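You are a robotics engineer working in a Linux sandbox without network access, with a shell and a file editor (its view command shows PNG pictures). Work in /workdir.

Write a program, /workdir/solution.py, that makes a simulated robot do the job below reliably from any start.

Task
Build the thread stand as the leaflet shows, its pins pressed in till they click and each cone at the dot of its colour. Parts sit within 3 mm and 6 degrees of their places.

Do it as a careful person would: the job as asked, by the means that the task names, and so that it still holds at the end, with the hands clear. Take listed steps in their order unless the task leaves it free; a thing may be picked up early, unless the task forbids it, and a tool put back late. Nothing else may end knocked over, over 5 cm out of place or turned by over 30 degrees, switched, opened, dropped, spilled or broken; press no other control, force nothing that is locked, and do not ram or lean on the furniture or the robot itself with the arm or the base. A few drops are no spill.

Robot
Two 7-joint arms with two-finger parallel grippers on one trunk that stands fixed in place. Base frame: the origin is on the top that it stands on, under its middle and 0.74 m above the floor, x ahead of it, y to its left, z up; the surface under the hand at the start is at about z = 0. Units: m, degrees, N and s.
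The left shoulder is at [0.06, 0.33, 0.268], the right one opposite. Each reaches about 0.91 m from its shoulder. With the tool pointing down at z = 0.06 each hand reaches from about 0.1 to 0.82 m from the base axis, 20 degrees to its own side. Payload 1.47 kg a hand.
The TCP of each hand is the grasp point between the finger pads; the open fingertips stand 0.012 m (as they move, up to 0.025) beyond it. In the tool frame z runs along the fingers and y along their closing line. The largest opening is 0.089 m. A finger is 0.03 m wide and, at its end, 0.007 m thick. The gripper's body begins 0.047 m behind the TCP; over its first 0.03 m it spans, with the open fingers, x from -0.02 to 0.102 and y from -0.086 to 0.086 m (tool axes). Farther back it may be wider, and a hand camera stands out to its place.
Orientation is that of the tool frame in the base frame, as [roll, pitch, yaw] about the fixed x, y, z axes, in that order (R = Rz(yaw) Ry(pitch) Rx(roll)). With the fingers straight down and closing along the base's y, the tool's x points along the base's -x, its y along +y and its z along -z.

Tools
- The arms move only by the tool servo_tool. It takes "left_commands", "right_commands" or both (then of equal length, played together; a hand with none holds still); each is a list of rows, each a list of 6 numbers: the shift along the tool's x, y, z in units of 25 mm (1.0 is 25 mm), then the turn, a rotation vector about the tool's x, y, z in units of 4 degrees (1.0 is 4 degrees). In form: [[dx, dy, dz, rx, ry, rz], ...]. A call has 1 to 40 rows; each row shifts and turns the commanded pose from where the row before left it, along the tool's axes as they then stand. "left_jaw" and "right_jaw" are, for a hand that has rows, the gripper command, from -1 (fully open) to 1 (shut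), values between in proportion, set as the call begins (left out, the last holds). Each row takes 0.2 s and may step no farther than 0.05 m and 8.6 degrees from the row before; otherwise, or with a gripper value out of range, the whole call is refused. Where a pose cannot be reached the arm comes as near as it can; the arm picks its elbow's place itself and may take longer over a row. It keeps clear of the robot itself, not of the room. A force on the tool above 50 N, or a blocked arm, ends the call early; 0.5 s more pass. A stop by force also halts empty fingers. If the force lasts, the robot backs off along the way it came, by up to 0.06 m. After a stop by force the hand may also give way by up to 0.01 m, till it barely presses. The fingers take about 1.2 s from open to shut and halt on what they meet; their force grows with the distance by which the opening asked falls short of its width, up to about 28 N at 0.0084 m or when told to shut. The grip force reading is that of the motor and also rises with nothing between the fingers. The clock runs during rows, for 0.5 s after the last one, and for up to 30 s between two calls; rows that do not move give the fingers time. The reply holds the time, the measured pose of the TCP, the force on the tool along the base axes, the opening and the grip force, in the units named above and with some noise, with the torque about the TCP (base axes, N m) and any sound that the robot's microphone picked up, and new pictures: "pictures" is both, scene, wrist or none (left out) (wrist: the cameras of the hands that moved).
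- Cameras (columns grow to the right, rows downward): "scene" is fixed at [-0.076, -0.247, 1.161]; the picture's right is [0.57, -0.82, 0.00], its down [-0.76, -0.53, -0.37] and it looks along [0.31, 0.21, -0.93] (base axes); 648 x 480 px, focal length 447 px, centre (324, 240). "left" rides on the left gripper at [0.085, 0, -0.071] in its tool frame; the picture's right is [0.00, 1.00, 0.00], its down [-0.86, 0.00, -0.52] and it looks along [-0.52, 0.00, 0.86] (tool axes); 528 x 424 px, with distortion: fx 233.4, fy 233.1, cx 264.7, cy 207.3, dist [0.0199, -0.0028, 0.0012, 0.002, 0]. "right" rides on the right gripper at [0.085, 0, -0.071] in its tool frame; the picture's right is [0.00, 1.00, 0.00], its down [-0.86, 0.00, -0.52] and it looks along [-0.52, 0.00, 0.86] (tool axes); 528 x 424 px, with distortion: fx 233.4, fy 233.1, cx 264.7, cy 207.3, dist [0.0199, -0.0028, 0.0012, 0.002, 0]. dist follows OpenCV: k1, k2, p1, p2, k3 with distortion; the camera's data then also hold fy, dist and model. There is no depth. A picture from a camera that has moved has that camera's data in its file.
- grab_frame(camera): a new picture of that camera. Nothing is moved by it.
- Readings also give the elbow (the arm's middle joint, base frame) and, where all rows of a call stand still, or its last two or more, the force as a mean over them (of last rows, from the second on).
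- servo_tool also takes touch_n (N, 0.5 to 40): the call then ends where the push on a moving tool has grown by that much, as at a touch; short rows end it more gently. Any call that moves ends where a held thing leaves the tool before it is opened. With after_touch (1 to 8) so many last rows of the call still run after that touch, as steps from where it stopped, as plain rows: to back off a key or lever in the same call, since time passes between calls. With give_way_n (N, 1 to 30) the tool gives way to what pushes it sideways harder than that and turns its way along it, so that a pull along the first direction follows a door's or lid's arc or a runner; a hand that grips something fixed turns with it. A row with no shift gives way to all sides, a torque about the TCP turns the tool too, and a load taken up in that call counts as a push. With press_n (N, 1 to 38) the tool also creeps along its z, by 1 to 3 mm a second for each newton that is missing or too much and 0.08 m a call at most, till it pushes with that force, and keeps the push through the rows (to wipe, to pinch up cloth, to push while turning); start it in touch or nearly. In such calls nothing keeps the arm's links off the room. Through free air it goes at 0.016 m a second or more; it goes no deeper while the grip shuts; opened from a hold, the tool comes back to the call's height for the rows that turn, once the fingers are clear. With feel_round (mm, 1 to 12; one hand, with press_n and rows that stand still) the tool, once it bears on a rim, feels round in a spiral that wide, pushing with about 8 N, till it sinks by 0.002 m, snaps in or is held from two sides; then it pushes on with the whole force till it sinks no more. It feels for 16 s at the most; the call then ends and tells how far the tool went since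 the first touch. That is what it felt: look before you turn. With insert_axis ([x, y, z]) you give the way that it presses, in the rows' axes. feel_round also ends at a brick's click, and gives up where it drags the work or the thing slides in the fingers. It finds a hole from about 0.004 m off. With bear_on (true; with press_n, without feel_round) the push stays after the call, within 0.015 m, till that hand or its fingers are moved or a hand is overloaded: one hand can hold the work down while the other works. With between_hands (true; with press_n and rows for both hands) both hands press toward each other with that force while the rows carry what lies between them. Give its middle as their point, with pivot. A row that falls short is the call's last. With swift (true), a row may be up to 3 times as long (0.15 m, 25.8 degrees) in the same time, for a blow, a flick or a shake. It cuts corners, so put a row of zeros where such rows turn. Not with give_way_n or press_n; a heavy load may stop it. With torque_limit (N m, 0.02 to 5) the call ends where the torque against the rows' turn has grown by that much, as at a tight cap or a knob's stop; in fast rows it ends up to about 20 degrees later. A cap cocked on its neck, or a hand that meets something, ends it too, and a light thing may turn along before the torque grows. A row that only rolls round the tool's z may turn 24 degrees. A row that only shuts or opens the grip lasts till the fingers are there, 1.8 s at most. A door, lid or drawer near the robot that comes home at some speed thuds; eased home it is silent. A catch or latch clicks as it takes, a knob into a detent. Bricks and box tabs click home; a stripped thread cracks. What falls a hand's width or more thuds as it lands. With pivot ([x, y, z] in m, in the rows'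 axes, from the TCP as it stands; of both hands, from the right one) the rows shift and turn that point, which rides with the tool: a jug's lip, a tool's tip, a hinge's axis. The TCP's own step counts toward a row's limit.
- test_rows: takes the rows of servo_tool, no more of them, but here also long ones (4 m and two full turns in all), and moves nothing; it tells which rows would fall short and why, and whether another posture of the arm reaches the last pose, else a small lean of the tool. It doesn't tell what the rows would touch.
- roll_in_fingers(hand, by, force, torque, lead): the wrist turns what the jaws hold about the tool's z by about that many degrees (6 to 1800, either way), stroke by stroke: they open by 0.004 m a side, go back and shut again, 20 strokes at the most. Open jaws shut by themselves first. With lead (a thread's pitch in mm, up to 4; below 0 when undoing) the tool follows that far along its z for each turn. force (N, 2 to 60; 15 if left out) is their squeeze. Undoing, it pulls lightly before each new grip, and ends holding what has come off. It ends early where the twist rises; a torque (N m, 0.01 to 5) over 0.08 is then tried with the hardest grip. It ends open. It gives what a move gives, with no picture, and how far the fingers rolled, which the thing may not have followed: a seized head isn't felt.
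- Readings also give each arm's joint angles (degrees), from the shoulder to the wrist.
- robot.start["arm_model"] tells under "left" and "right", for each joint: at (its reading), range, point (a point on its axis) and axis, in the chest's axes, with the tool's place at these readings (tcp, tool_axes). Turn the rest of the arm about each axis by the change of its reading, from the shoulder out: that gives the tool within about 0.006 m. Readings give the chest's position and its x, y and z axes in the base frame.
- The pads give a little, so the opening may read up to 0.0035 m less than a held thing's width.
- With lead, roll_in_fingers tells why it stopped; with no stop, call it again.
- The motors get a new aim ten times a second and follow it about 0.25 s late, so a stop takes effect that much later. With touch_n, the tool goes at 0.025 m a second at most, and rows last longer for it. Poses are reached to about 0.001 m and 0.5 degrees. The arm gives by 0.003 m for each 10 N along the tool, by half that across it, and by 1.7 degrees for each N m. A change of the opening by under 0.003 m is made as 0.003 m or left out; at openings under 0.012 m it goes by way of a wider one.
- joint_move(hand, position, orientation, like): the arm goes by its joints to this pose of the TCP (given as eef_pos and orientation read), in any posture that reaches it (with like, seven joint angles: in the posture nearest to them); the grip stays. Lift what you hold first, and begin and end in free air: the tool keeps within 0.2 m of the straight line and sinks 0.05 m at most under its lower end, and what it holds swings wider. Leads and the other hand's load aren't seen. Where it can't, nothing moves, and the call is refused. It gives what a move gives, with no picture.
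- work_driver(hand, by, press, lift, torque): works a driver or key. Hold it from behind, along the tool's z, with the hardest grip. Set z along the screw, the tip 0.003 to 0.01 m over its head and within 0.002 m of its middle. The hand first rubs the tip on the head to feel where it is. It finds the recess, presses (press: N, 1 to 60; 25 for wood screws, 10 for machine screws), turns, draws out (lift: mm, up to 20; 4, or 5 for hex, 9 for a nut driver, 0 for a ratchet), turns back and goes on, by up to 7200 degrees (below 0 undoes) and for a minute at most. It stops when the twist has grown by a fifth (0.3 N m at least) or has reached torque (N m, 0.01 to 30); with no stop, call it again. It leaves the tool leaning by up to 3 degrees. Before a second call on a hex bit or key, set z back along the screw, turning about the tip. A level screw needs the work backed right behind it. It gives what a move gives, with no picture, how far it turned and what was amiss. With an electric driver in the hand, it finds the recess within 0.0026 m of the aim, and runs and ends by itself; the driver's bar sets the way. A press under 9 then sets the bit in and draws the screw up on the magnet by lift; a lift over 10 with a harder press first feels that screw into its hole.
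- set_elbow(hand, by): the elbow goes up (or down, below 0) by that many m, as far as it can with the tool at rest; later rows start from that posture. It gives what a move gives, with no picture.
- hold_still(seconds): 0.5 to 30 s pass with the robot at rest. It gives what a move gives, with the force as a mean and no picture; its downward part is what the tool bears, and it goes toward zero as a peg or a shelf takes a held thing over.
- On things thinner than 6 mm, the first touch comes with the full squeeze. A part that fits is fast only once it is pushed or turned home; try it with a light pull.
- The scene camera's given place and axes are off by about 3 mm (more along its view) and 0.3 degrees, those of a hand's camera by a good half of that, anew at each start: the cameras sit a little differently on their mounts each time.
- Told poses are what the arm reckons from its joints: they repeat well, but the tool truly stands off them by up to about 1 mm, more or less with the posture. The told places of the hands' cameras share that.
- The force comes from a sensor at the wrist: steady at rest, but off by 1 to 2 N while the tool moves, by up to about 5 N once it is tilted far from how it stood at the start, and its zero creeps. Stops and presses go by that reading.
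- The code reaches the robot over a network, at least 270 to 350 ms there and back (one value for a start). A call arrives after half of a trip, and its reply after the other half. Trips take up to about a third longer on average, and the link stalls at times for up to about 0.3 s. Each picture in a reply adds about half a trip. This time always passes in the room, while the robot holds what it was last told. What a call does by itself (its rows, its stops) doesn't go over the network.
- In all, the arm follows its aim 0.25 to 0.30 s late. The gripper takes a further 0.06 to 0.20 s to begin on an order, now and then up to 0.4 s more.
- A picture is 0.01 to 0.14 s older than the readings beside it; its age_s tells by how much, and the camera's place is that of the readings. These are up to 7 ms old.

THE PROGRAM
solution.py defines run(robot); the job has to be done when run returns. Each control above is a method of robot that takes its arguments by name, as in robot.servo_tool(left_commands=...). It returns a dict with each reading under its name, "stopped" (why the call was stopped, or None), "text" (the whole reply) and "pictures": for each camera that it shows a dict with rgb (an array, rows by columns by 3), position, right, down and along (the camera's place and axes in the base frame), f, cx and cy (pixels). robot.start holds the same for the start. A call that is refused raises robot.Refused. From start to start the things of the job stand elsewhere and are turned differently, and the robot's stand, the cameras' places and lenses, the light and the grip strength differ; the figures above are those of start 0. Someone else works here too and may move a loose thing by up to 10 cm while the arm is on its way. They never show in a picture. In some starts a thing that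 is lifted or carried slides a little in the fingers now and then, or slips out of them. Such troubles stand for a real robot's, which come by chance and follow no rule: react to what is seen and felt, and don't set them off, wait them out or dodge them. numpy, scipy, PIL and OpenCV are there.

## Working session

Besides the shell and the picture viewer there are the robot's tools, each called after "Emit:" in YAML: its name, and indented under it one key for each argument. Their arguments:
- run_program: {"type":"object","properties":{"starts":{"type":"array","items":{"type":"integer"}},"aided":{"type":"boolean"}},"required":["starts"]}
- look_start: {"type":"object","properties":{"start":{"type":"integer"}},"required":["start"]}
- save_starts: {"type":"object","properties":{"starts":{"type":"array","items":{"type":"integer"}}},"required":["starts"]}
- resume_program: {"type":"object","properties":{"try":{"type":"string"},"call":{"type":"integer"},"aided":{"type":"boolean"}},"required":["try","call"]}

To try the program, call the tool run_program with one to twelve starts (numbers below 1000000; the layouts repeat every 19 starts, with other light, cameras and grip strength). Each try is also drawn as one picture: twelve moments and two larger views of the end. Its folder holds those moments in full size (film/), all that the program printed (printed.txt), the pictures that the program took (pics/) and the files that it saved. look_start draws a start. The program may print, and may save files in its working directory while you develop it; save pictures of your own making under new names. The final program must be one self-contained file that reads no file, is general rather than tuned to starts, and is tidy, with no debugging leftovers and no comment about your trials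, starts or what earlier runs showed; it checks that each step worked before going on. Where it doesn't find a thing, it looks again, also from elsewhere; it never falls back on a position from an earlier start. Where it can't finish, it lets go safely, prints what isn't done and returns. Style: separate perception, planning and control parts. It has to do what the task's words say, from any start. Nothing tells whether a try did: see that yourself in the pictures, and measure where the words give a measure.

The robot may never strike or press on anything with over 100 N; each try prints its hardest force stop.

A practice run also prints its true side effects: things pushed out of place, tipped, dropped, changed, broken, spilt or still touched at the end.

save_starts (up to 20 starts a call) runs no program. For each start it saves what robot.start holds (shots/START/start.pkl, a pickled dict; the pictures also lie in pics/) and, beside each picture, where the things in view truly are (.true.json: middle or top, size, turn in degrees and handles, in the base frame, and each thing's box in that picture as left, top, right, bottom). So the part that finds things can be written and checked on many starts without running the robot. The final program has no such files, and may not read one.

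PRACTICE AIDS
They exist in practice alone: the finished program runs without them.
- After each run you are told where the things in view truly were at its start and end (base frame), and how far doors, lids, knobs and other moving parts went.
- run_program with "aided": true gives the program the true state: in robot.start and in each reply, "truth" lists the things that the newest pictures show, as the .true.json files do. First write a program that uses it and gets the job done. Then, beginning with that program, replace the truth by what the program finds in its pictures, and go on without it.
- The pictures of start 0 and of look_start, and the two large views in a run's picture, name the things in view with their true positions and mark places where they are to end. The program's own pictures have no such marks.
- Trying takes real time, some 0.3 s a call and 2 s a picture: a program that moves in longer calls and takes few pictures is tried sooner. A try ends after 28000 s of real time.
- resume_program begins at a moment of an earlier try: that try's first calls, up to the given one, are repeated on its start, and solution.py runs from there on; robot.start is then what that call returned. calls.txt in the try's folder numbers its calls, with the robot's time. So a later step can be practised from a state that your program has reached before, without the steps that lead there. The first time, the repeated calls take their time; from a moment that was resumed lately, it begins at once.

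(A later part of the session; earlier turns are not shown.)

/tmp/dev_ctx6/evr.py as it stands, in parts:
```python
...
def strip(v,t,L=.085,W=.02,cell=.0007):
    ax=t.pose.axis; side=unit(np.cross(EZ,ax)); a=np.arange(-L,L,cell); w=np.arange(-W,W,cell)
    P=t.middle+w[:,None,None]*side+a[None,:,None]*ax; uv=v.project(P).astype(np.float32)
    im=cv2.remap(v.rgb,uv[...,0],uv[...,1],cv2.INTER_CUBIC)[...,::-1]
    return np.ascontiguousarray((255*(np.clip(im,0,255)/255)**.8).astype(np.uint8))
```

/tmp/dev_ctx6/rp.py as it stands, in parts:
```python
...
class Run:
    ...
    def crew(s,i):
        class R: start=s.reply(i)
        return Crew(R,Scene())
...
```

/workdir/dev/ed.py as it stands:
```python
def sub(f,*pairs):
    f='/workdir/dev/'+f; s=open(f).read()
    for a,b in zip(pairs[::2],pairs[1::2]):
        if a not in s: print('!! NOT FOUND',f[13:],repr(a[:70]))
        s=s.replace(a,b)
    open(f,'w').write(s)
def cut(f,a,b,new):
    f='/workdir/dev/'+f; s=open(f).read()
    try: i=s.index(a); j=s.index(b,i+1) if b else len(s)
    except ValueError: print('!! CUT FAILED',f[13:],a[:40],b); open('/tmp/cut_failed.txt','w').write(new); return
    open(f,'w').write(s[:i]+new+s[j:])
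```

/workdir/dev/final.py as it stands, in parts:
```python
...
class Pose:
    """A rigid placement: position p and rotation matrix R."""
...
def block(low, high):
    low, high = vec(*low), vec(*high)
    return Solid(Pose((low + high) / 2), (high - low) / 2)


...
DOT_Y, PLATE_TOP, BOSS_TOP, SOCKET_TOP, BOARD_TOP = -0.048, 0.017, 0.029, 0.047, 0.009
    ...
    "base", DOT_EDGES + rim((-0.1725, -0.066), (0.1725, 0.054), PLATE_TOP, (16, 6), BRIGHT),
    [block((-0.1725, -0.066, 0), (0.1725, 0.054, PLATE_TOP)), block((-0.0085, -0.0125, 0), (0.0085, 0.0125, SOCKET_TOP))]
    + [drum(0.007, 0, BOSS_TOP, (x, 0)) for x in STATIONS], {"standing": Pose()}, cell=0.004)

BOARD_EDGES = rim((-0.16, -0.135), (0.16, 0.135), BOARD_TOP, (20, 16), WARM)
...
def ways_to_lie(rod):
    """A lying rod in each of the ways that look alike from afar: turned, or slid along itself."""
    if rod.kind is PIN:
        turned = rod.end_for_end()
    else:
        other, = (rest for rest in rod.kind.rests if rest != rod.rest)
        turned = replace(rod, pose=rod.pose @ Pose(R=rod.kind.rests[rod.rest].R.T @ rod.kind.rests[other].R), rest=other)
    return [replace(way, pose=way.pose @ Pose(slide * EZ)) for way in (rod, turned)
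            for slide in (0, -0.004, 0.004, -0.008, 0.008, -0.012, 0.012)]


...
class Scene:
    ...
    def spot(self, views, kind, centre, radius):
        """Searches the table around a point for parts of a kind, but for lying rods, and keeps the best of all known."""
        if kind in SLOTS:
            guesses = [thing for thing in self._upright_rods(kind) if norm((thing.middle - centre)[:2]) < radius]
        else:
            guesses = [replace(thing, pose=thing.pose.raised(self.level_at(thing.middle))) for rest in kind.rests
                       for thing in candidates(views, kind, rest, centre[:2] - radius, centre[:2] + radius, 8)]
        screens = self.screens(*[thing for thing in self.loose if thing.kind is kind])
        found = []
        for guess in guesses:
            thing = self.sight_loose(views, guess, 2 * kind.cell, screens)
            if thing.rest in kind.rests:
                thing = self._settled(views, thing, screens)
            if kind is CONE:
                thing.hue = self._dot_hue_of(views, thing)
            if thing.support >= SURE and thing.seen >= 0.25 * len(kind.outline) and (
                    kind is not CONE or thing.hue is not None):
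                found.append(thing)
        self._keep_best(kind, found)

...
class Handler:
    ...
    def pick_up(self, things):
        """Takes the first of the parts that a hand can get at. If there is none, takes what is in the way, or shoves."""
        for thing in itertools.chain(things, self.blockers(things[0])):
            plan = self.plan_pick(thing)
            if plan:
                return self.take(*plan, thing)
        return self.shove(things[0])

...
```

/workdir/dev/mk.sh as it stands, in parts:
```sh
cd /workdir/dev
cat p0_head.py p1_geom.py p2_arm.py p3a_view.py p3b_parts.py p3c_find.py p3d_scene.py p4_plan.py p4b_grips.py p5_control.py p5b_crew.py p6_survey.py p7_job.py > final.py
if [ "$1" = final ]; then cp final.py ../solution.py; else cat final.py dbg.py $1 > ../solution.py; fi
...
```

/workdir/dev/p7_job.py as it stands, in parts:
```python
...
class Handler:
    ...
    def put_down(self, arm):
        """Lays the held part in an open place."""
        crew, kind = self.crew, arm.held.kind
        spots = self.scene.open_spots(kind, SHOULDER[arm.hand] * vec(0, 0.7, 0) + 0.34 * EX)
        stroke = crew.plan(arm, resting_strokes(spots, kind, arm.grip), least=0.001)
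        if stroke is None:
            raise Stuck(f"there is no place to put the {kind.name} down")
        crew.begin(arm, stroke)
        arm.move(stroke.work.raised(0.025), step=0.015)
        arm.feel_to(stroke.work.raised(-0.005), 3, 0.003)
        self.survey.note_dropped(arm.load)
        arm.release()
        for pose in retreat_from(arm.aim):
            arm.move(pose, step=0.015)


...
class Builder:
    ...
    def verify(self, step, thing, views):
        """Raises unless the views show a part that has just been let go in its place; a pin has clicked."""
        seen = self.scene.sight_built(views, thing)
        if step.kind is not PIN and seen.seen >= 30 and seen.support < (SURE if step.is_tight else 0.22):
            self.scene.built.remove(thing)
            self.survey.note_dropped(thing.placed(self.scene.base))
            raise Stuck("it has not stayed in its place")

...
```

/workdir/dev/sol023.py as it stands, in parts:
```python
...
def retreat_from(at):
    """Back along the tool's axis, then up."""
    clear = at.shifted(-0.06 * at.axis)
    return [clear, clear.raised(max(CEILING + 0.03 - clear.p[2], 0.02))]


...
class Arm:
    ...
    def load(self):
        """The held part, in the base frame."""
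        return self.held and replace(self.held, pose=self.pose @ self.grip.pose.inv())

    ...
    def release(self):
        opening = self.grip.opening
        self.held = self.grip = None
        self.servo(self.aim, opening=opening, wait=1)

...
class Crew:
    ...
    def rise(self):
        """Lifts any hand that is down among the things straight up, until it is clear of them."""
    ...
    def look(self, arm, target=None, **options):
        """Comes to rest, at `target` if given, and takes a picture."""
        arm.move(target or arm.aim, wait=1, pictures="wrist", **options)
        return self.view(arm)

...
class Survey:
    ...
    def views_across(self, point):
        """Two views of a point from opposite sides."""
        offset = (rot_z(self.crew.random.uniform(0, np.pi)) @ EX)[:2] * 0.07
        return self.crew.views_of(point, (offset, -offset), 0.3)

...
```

View /workdir/runs/023_start139/film.png

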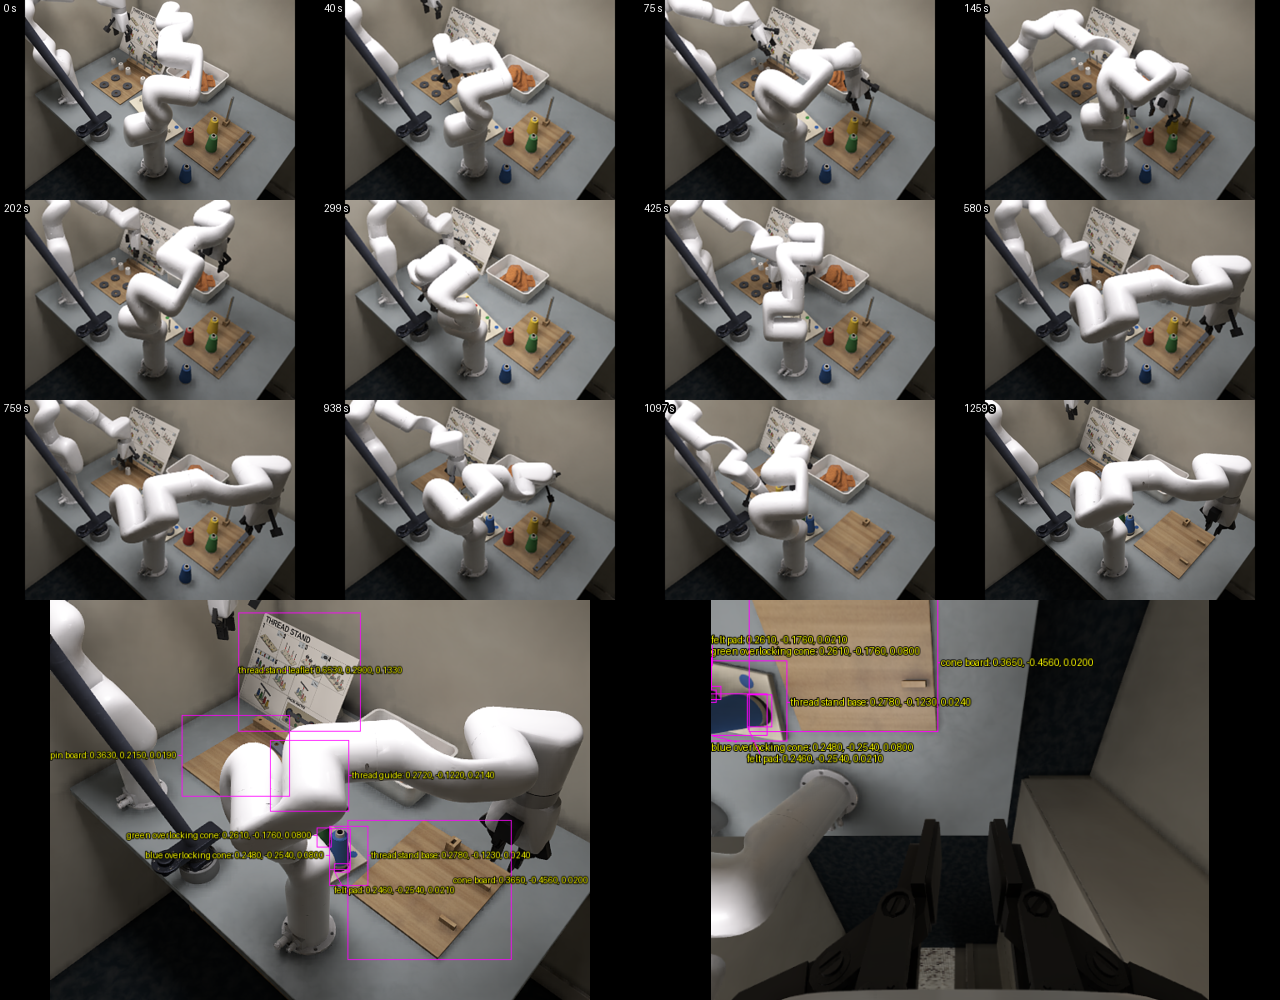

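```bash
cd /workdir/dev; python3 - <<'E'
from ed import *
sub('p7_job.py','''        arm.release()
        self.verify(step, thing, [crew.look(arm, pose, step=0.015) for pose in retreat_from(arm.aim)])
''','''        self.verify(step, thing, self.let_go(arm))

    def let_go(self, arm):
        """Opens the hand and takes it away; returns views of the part that it leaves."""
        middle = arm.load.middle
        arm.release()
        try:
            return [self.crew.look(arm, pose, step=0.015) for pose in retreat_from(arm.aim)]
        except Stuck:
            self.crew.rise()
            return self.survey.views_across(middle) or [self.crew.look(arm)]
''')
E
sh mk.sh trace.py; cat p0_head.py p1_geom.py p2_arm.py; awk 'length>120{print FILENAME": "FNR": "length}' p*.py
```

```text
"""Builds the thread stand: pins, felt pads, cone holders, cones, mast and guide.

Perception fits edge models of the parts to the hand cameras' pictures. Planning picks grips,
postures and paths that keep clear of the scene. Control runs them by feel, and checks each step.
"""
import contextlib
import copy
import functools
import itertools
from dataclasses import dataclass, replace

import cv2
import numpy as np
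from scipy import ndimage
from scipy.spatial.transform import Rotation

# =====================================================================================
# Geometry helpers
# =====================================================================================

EX, EY, EZ = np.eye(3)
FLIP = np.diag([1.0, -1.0, -1.0])
HANDS = ("left", "right")


def vec(*values):
    return np.array(values, float)


def unit(v):
    v = np.asarray(v, float)
    return v / np.maximum(np.linalg.norm(v, axis=-1, keepdims=True), 1e-12)


def norm(v):
    return float(np.linalg.norm(v))


def _turn(angle, i, j):
    c, s = np.cos(angle), np.sin(angle)
    out = np.zeros(np.shape(angle) + (3, 3))
    out[..., 3 - i - j, 3 - i - j] = 1
    out[..., i, i] = out[..., j, j] = c
    out[..., j, i], out[..., i, j] = s, -s
    return out


def rot_x(angle):
    return _turn(angle, 1, 2)


def rot_y(angle):
    return _turn(angle, 2, 0)


def rot_z(angle):
    return _turn(angle, 0, 1)


def rot_of(rotvec):
    return cv2.Rodrigues(np.asarray(rotvec, float))[0]


def rotvec_of(matrix):
    return Rotation.from_matrix(matrix).as_rotvec()


def rot_between(a, b):
    """The smallest rotation that takes direction a to direction b."""
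    axis = np.cross(unit(a), unit(b))
    if norm(axis) < 1e-9 and np.dot(a, b) < 0:
        return rot_of(np.pi * unit(np.cross(a, EX if abs(unit(a)[0]) < 0.9 else EY)))
    return rot_of(unit(axis) * np.arctan2(norm(axis), unit(a) @ unit(b)))


def angle_between(a, b):
    return float(np.degrees(np.arccos(np.clip(unit(a) @ unit(b), -1, 1))))


class Pose:
    """A rigid placement: position p and rotation matrix R."""

    def __init__(self, p=(0, 0, 0), R=None):
        self.p = np.array(p, float)
        self.R = np.eye(3) if R is None else np.array(R, float)

    def __matmul__(self, other):
        if isinstance(other, Pose):
            return Pose(self.p + self.R @ other.p, self.R @ other.R)
        return np.asarray(other, float) @ self.R.T + self.p

    def inv(self):
        return Pose(-self.R.T @ self.p, self.R.T)

    def shifted(self, d):
        return Pose(self.p + d, self.R)

    def raised(self, dz):
        return self.shifted(EZ * dz)

    def toward(self, other, t):
        turn = rot_of(t * rotvec_of(self.R.T @ other.R))
        return Pose(self.p + t * (other.p - self.p), self.R @ turn)

    def turn_to(self, other):
        return np.degrees(norm(rotvec_of(self.R.T @ other.R)))

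    @property
    def axis(self):
        return self.R[:, 2]

    @property
    def yaw(self):
        return float(np.arctan2(self.R[1, 0], self.R[0, 0]))


def tool_down(heading, lean=0.0):
    """Tool orientation with the camera on the side `heading` (degrees about z).

    A positive lean tips the hand away from that side, which lifts the camera."""
    return rot_z(np.radians(heading)) @ FLIP @ rot_y(np.radians(lean))


@dataclass
class Solid:
    """A box with half sizes `half`; its upright edges are rounded by `corner`."""
    pose: Pose
    half: np.ndarray
    corner: float = 0.0

    def distance(self, points):
        local = np.abs((points - self.pose.p) @ self.pose.R) - self.half
        flat = local[:, :2] + self.corner
        side = np.hypot(*np.maximum(flat, 0).T) + np.minimum(flat.max(1), 0) - self.corner
        return (np.hypot(np.maximum(side, 0), np.maximum(local[:, 2], 0))
                + np.minimum(np.maximum(side, local[:, 2]), 0))

    def moved(self, pose):
        return Solid(pose @ self.pose, self.half, self.corner)


def block(low, high):
    low, high = vec(*low), vec(*high)
    return Solid(Pose((low + high) / 2), (high - low) / 2)


def drum(radius, bottom, top, at=(0, 0)):
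    return Solid(Pose((*at, (bottom + top) / 2)), vec(radius, radius, (top - bottom) / 2), radius)


# =====================================================================================
# Robot model: kinematics and hull
# =====================================================================================

SHOULDER = {"left": vec(0.06, 0.33, 0.268), "right": vec(0.06, -0.33, 0.268)}
JOINT_SIGN = {"left": vec(-1, 1, -1, -1, -1, 1, -1), "right": vec(1, 1, 1, -1, 1, 1, 1)}
JOINT_ZERO = vec(0, 0, 0, 180, 0, 0, 0)
JOINT_LOW = np.radians([-175, -116, -175, -1, -175, -95, -175])
JOINT_HIGH = np.radians([175, 118, 175, 183, 175, 178, 175])
JOINT_COST = vec(1.0, 1.5, 1.0, 1.0, 0.6, 0.6, 0.35)
UPPER_ARM, FOREARM, WRIST = vec(0.0525, 0, 0.293), vec(0.0775, 0, -0.3425), vec(0.076, 0, -0.247)
FULL_OPENING = 0.0889
CAMERA_AT = vec(0.085, 0, -0.071)
CAMERA_LOOKS = vec(-0.5187, 0, 0.855)

# Capsules (link, end, end, radius) of the right arm; the left arm is its mirror image.
LINK_CAPSULES = (
    (0, (0, 0, -0.22), (0, 0, 0), 0.05),
    (1, (0, 0, 0), (0, 0.075, 0), 0.05),
    (1, (0, 0.075, 0.03), (0, 0.075, 0.11), 0.049),
    (1, (0, 0.04, 0.115), (0, 0, 0.115), 0.051),
    (1, (0, 0, 0.15), (0, 0, 0.19), 0.049),
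    (2, (-0.0525, 0, -0.07), (0, 0.015, 0), 0.048),
    (2, (0, -0.05, 0), (0, -0.02, 0), 0.048),
    (3, (0, -0.078, 0), (0.0775, -0.07, -0.085), 0.048),
    (3, (0.0775, -0.035, -0.087), (0.0775, 0, -0.09), 0.048),
    (3, (0.0775, 0, -0.12), (0.0775, 0, -0.17), 0.045),
    (4, (0, -0.005, 0.15), (0, -0.055, 0.08), 0.036),
    (4, (0, -0.058, 0.055), (0, -0.065, 0), 0.036),
    (4, (0, -0.04, 0), (0, -0.02, 0), 0.04),
    (5, (0, 0, 0), (0.076, 0, 0), 0.043),
    (5, (0.076, 0, -0.025), (0.076, 0, -0.075), 0.043),
    (5, (0.025, 0, -0.015), (0.05, 0, -0.03), 0.04),
)
# Pairs of links that can meet, and the room that the robot keeps between them.
LINK_PAIRS = {(0, 3): 0.014, (0, 4): 0.014, (0, 5): 0.02, (0, 6): 0.022, (1, 4): 0.014, (1, 5): 0.014,
              (1, 6): 0.014, (2, 5): 0.014, (2, 6): 0.014, (3, 6): 0.014, (4, 6): 0.014}


def beads(a, b, radius, gap=None):
    """Spheres (x, y, z, radius) along a segment."""
    a, b = vec(*a), vec(*b)
    count = int(np.ceil(norm(b - a) / (gap or 0.75 * radius))) + 1
    return np.column_stack([np.linspace(a, b, count), np.full(count, radius)])


def link_spheres(hand):
    mirror = vec(1, -1 if hand == "left" else 1, 1, 1)
    return [np.vstack([beads(a, b, r) for k, a, b, r in LINK_CAPSULES if k == link]) * mirror
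            for link in range(6)]


LINK_SPHERES = {hand: link_spheres(hand) for hand in HANDS}


def fingertip(opening):
    """How far the fingertips stand beyond the TCP at an opening."""
    return 0.055 * np.cos(np.arcsin((opening / 2 - 0.009) / 0.055)) - 0.0299


@functools.lru_cache(maxsize=None)
def hand_spheres(opening):
    """The gripper and its camera as spheres in the tool frame."""
    tip, half = fingertip(opening), opening / 2
    parts = [beads((0, 0, -0.15), (0, 0, -0.115), 0.039),
             beads((0, -0.022, -0.1), (0, 0.022, -0.1), 0.033),
             beads((0, -0.03, -0.073), (0, 0.03, -0.073), 0.027),
             beads((0.022, -0.04, -0.0555), (0.022, 0.04, -0.0555), 0.0095, 0.01),
             beads((-0.04, 0, -0.11), (-0.04, 0, -0.095), 0.024),
             beads((0.04, 0, -0.115), (0.075, 0, -0.092), 0.011),
             beads((0.092, 0, -0.082), (0.092, 0, -0.082), 0.023)]
    for s in (-1, 1):
        for x in (-0.0115, 0, 0.0115):
            y = s * (half + 0.0035)
            parts.append(beads((x, y, tip - 0.0035), (x, y, tip - 0.009), 0.0036, 0.006))
        for x in (-0.009, 0.009):
            y = s * (half + 0.007)
            parts.append(beads((x, y, tip - 0.017), (x, y, tip - 0.036), 0.007, 0.01))
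            parts.append(beads((1.6 * x, s * 0.041, -0.059), (1.6 * x, s * 0.041, -0.059), 0.012))
        knuckle = (0, s * (half + 0.034), tip - 0.076)
        parts.append(beads((0, s * (half + 0.013), tip - 0.048), knuckle, 0.013, 0.012))
        parts.append(beads(knuckle, (0, s * 0.045, -0.087), 0.011, 0.014)[1:])
    return np.vstack(parts)


def joints_from(hand, reading):
    return np.radians(JOINT_SIGN[hand] * np.array(reading) + JOINT_ZERO)


def joints_as_read(hand, q):
    return (np.degrees(q) - JOINT_ZERO) * JOINT_SIGN[hand]


def link_frames(hand, q):
    """(origin, axes) of the seven links, the last being the tool, for postures q[..., 7]."""
    q = np.asarray(q)
    shoulder = np.broadcast_to(SHOULDER[hand], q.shape[:-1] + (3,))
    r1 = rot_z(q[..., 0])
    r2 = r1 @ rot_y(q[..., 1])
    r3 = r2 @ rot_z(q[..., 2])
    r4 = r3 @ rot_y(-q[..., 3])
    r5 = r4 @ rot_z(-q[..., 4])
    r6 = r5 @ rot_y(q[..., 5])
    elbow = shoulder + r3 @ UPPER_ARM
    wrist = elbow + r4 @ FOREARM
    return [(shoulder, r1), (shoulder, r2), (elbow, r3), (elbow, r4), (wrist, r5), (wrist, r6),
            (wrist + r6 @ WRIST, r6 @ rot_z(-q[..., 6]) @ FLIP)]


def tool_pose(hand, q):
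    return Pose(*link_frames(hand, q)[-1])


def postures_alike(hand, a, b):
    """Whether two postures put the arm in the same place, whatever their joint angles."""
    (_, _, elbows, _, wrists, _, tools) = link_frames(hand, np.array([a, b]))
    apart = [norm(origins[0] - origins[1]) for origins, _ in (elbows, wrists, tools)]
    return max(apart[:2]) < 0.03 and apart[2] < 0.003 and np.abs(tools[1][0] - tools[1][1]).max() < 0.03


def jacobian(hand, q):
    frames = link_frames(hand, q)
    tcp = frames[-1][0]
    frames[2] = (frames[1][0], frames[2][1])  # the third axis runs through the shoulder
    columns = []
    for (origin, axes), k, sign in zip(frames, (2, 1, 2, 1, 2, 1, 2), (1, 1, 1, -1, -1, 1, 1)):
        axis = sign * axes[..., k]
        columns.append(np.concatenate([np.cross(axis, tcp - origin), 0.25 * axis], -1))
    return np.stack(columns, -1)


def limit_margin(q):
    return np.minimum(q - JOINT_LOW, JOINT_HIGH - q).min(-1)


def postures_for(hand, pose, step=6.0):
    """All postures that reach a tool pose, sampled over the last joint (closed form)."""
    q7 = np.radians(np.arange(-170, 171, step))
    r6 = pose.R @ FLIP @ rot_z(q7)
    reach = pose.p - r6 @ WRIST - SHOULDER[hand]
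    la, lb = norm(UPPER_ARM), norm(FOREARM)
    cosine = ((reach ** 2).sum(1) - la ** 2 - lb ** 2) / (2 * la * lb)
    straight = np.arctan2(UPPER_ARM[2], UPPER_ARM[0]) - np.arctan2(FOREARM[2], FOREARM[0])
    q4 = straight - np.arccos(np.clip(cosine, -1, 1))
    bend = rot_y(-q4)
    u3 = unit(UPPER_ARM + bend @ FOREARM)
    v3 = np.cross(EY, u3)
    u, pitch_axis = unit(reach), r6[:, :, 1]
    along = (u * pitch_axis).sum(1)
    e1 = unit(pitch_axis - along[:, None] * u)
    c = -(bend[:, :, 2] * u3).sum(1) * along / (
        (bend[:, :, 2] * v3).sum(1) * np.sqrt(np.maximum(1 - along ** 2, 1e-12)) + 1e-12)
    valid = (np.abs(cosine) < 1) & (np.abs(c) <= 1)
    s = np.sqrt(np.maximum(1 - c ** 2, 0))
    local = np.stack([u3, np.broadcast_to(EY, u3.shape), v3], 1)
    found = []
    for side in (1, -1):
        v = c[:, None] * e1 + side * s[:, None] * np.cross(u, e1)
        r3 = np.stack([u, np.cross(u, v), v], 2) @ local
        rest = (r3 @ bend).transpose(0, 2, 1) @ r6
        q5, q6 = np.arctan2(rest[:, 0, 1], rest[:, 1, 1]), np.arctan2(-rest[:, 2, 0], rest[:, 2, 2])
        for flip in (1, -1):
            q1 = np.arctan2(flip * r3[:, 1, 2], flip * r3[:, 0, 2])
            q2 = flip * np.arccos(np.clip(r3[:, 2, 2], -1, 1))
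            q3 = np.arctan2(flip * r3[:, 2, 1], -flip * r3[:, 2, 0])
            found.append(np.stack([q1, q2, q3, q4, q5, q6, q7], 1)[valid])
    found = np.vstack(found)
    is_wound_up = np.abs(found[:, 0] + found[:, 2]) > np.pi
    return found[(limit_margin(found) > np.radians(4)) & ~is_wound_up]


def follow(hand, q, pose, rounds=4):
    """Postures that reach a pose from postures q[n, 7] by least joint motion, and what they miss by."""
    for _ in range(rounds + 1):
        p, axes = link_frames(hand, q)[-1]
        turn = 0.5 * np.cross(axes, pose.R, axisa=-2, axisb=-2).sum(-2)
        error = np.concatenate([pose.p - p, 0.25 * turn], -1)
        missed, reached = np.linalg.norm(error, axis=-1), q
        jac = jacobian(hand, q)
        jac_t = np.swapaxes(jac, -1, -2)
        q = q + (jac_t @ np.linalg.solve(jac @ jac_t + 1e-5 * np.eye(6), error[..., None]))[..., 0]
    return reached, missed


def placed_spheres(hand, q, tool):
    """The spheres of each link in the base frame, for postures q[n, 7]."""
    return [(origin[:, None] + local[:, :3] @ axes.transpose(0, 2, 1), local[:, 3])
            for (origin, axes), local in zip(link_frames(hand, q), LINK_SPHERES[hand] + [tool])]


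def arm_spheres(hand, q, tool):
    return np.vstack([np.column_stack([centres[0], radii]) for centres, radii in placed_spheres(hand, q[None], tool)])


def moved_spheres(pose, spheres):
    return np.column_stack([pose @ spheres[:, :3], spheres[:, 3]])


p3b_parts.py: 111: 121
p3c_find.py: 248: 121
p3d_scene.py: 236: 121
p7_job.py: 42: 121
```

```bash
cd /workdir/dev; python3 - <<'E'
from ed import *
sub('p3b_parts.py','''    [block((-0.1725, -0.066, 0), (0.1725, 0.054, PLATE_TOP)), block((-0.0085, -0.0125, 0), (0.0085, 0.0125, SOCKET_TOP))]
''','''    [block((-0.1725, -0.066, 0), (0.1725, 0.054, PLATE_TOP)),
     block((-0.0085, -0.0125, 0), (0.0085, 0.0125, SOCKET_TOP))]
''')
sub('p3c_find.py','''        turned = replace(rod, pose=rod.pose @ Pose(R=rod.kind.rests[rod.rest].R.T @ rod.kind.rests[other].R), rest=other)
''','''        roll = Pose(R=rod.kind.rests[rod.rest].R.T @ rod.kind.rests[other].R)
        turned = replace(rod, pose=rod.pose @ roll, rest=other)
''')
sub('p3d_scene.py','but for lying rods, and keeps the best of all known."""','but for lying rods; keeps the best of all known."""')
sub('p7_job.py','If there is none, takes what is in the way, or shoves.','Failing that, takes what is in the way, or shoves.')
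E
sh mk.sh final; awk 'length>120{print FILENAME": "FNR": "length}' final.py
python3 - <<'E'
import ast,re,collections
src=open('final.py').read(); t=ast.parse(src)
names=[n.name for n in ast.walk(t) if isinstance(n,(ast.FunctionDef,ast.ClassDef))]
for n in t.body:
    if isinstance(n,ast.Assign):
        names+=[x.id for tg in n.targets for x in ast.walk(tg) if isinstance(x,ast.Name)]
print('unused:',[n for n in set(names) if len(re.findall(r'\b'+n+r'\b',src))<2 and not n.startswith('__')])
print('imports:',[(m,len(re.findall(r'\b'+m+r'\.',src))) for m in ('contextlib','copy','functools','itertools','ndimage')])
print([l for l in src.splitlines() if re.search(r'\b(open\(|truth|pickle|json|debug|trial|TODO|start \d|run \d)',l)])
print([l.strip() for l in src.splitlines() if 'print(' in l])
E
wc -l ../solution.py; grep -c "" p3a_view.py; grep -n '"""\|#' p3a_view.py | cut -c1-150
```

```text
unused: []
imports: [('contextlib', 1), ('copy', 1), ('functools', 3), ('itertools', 10), ('ndimage', 1)]
[]
['print(f"{step}: done")', 'print(f"{step}: {trouble}")', 'print(f"standing back: {trouble}")', 'print("The thread stand is built.")', 'print(f"Giving up: {trouble}. Not done: {\', \'.join(map(str, steps)) if steps else \'all steps\'}.")']
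2859 ../solution.py
323
1:# =====================================================================================
2:# Perception: pictures, outlines and their fit
3:# =====================================================================================
7:    """One picture with the camera that took it; `spheres` is the robot, which hides a part of it."""
38:        """The view as it bears on a thing that has since made this motion."""
56:        """Which points lie in the picture and are not hidden by the own hand."""
77:    """Sample points on the edges of a part, in the part's frame.
80:    Other points are seen when one of their two `faces` is; `tone` is how the inner side differs."""
106:        """(points, tangents, outward directions, visibility) for eyes [..., 3] in the part's frame."""
131:    """A circle on a face that looks up (1) or down (-1); with `wall`, also seen with a wall of that taper."""
139:    """Where a flat disc, or the hole through it, stands against what lies behind."""
147:    """Both flanks of a round body about z, from (radius, z) low to (radius, z) high."""
162:    """The twelve edges of a box, with counts[k] points on those along axis k."""
175:    """Which points have one of the solids between them and the eye."""
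194:    """Which points have one of the spheres between them and the eye."""
202:    """Outline points of a part and where their edges were found in one view."""
214:    """Looks across each visible outline point, up to `reach` pixels, for the picture's edge."""
246:    """A fitted pose, how many outline points were in view, and the share of them that found its edge."""
253:    """A pose shifted by change[:3] and turned by change[3:], about the origin and axes of `frame`."""
259:    """Gauss-Newton steps on misses(change) in pixels, with `play` as the prior spread of each term."""
276:    """Fits a part's pose to the views; `play` is its prior spread in shift and turn (see nudged)."""
294:    """How many points of an outline the views show, and the share of them that lie on an edge."""
303:    """How a hand's camera sits off its told place, from several views of one resting part.
305:    Returns the camera's offset and the part's fit."""
```

```bash
cd /workdir; cp solution.py dev/final024.py
```

```text
(no output)
```

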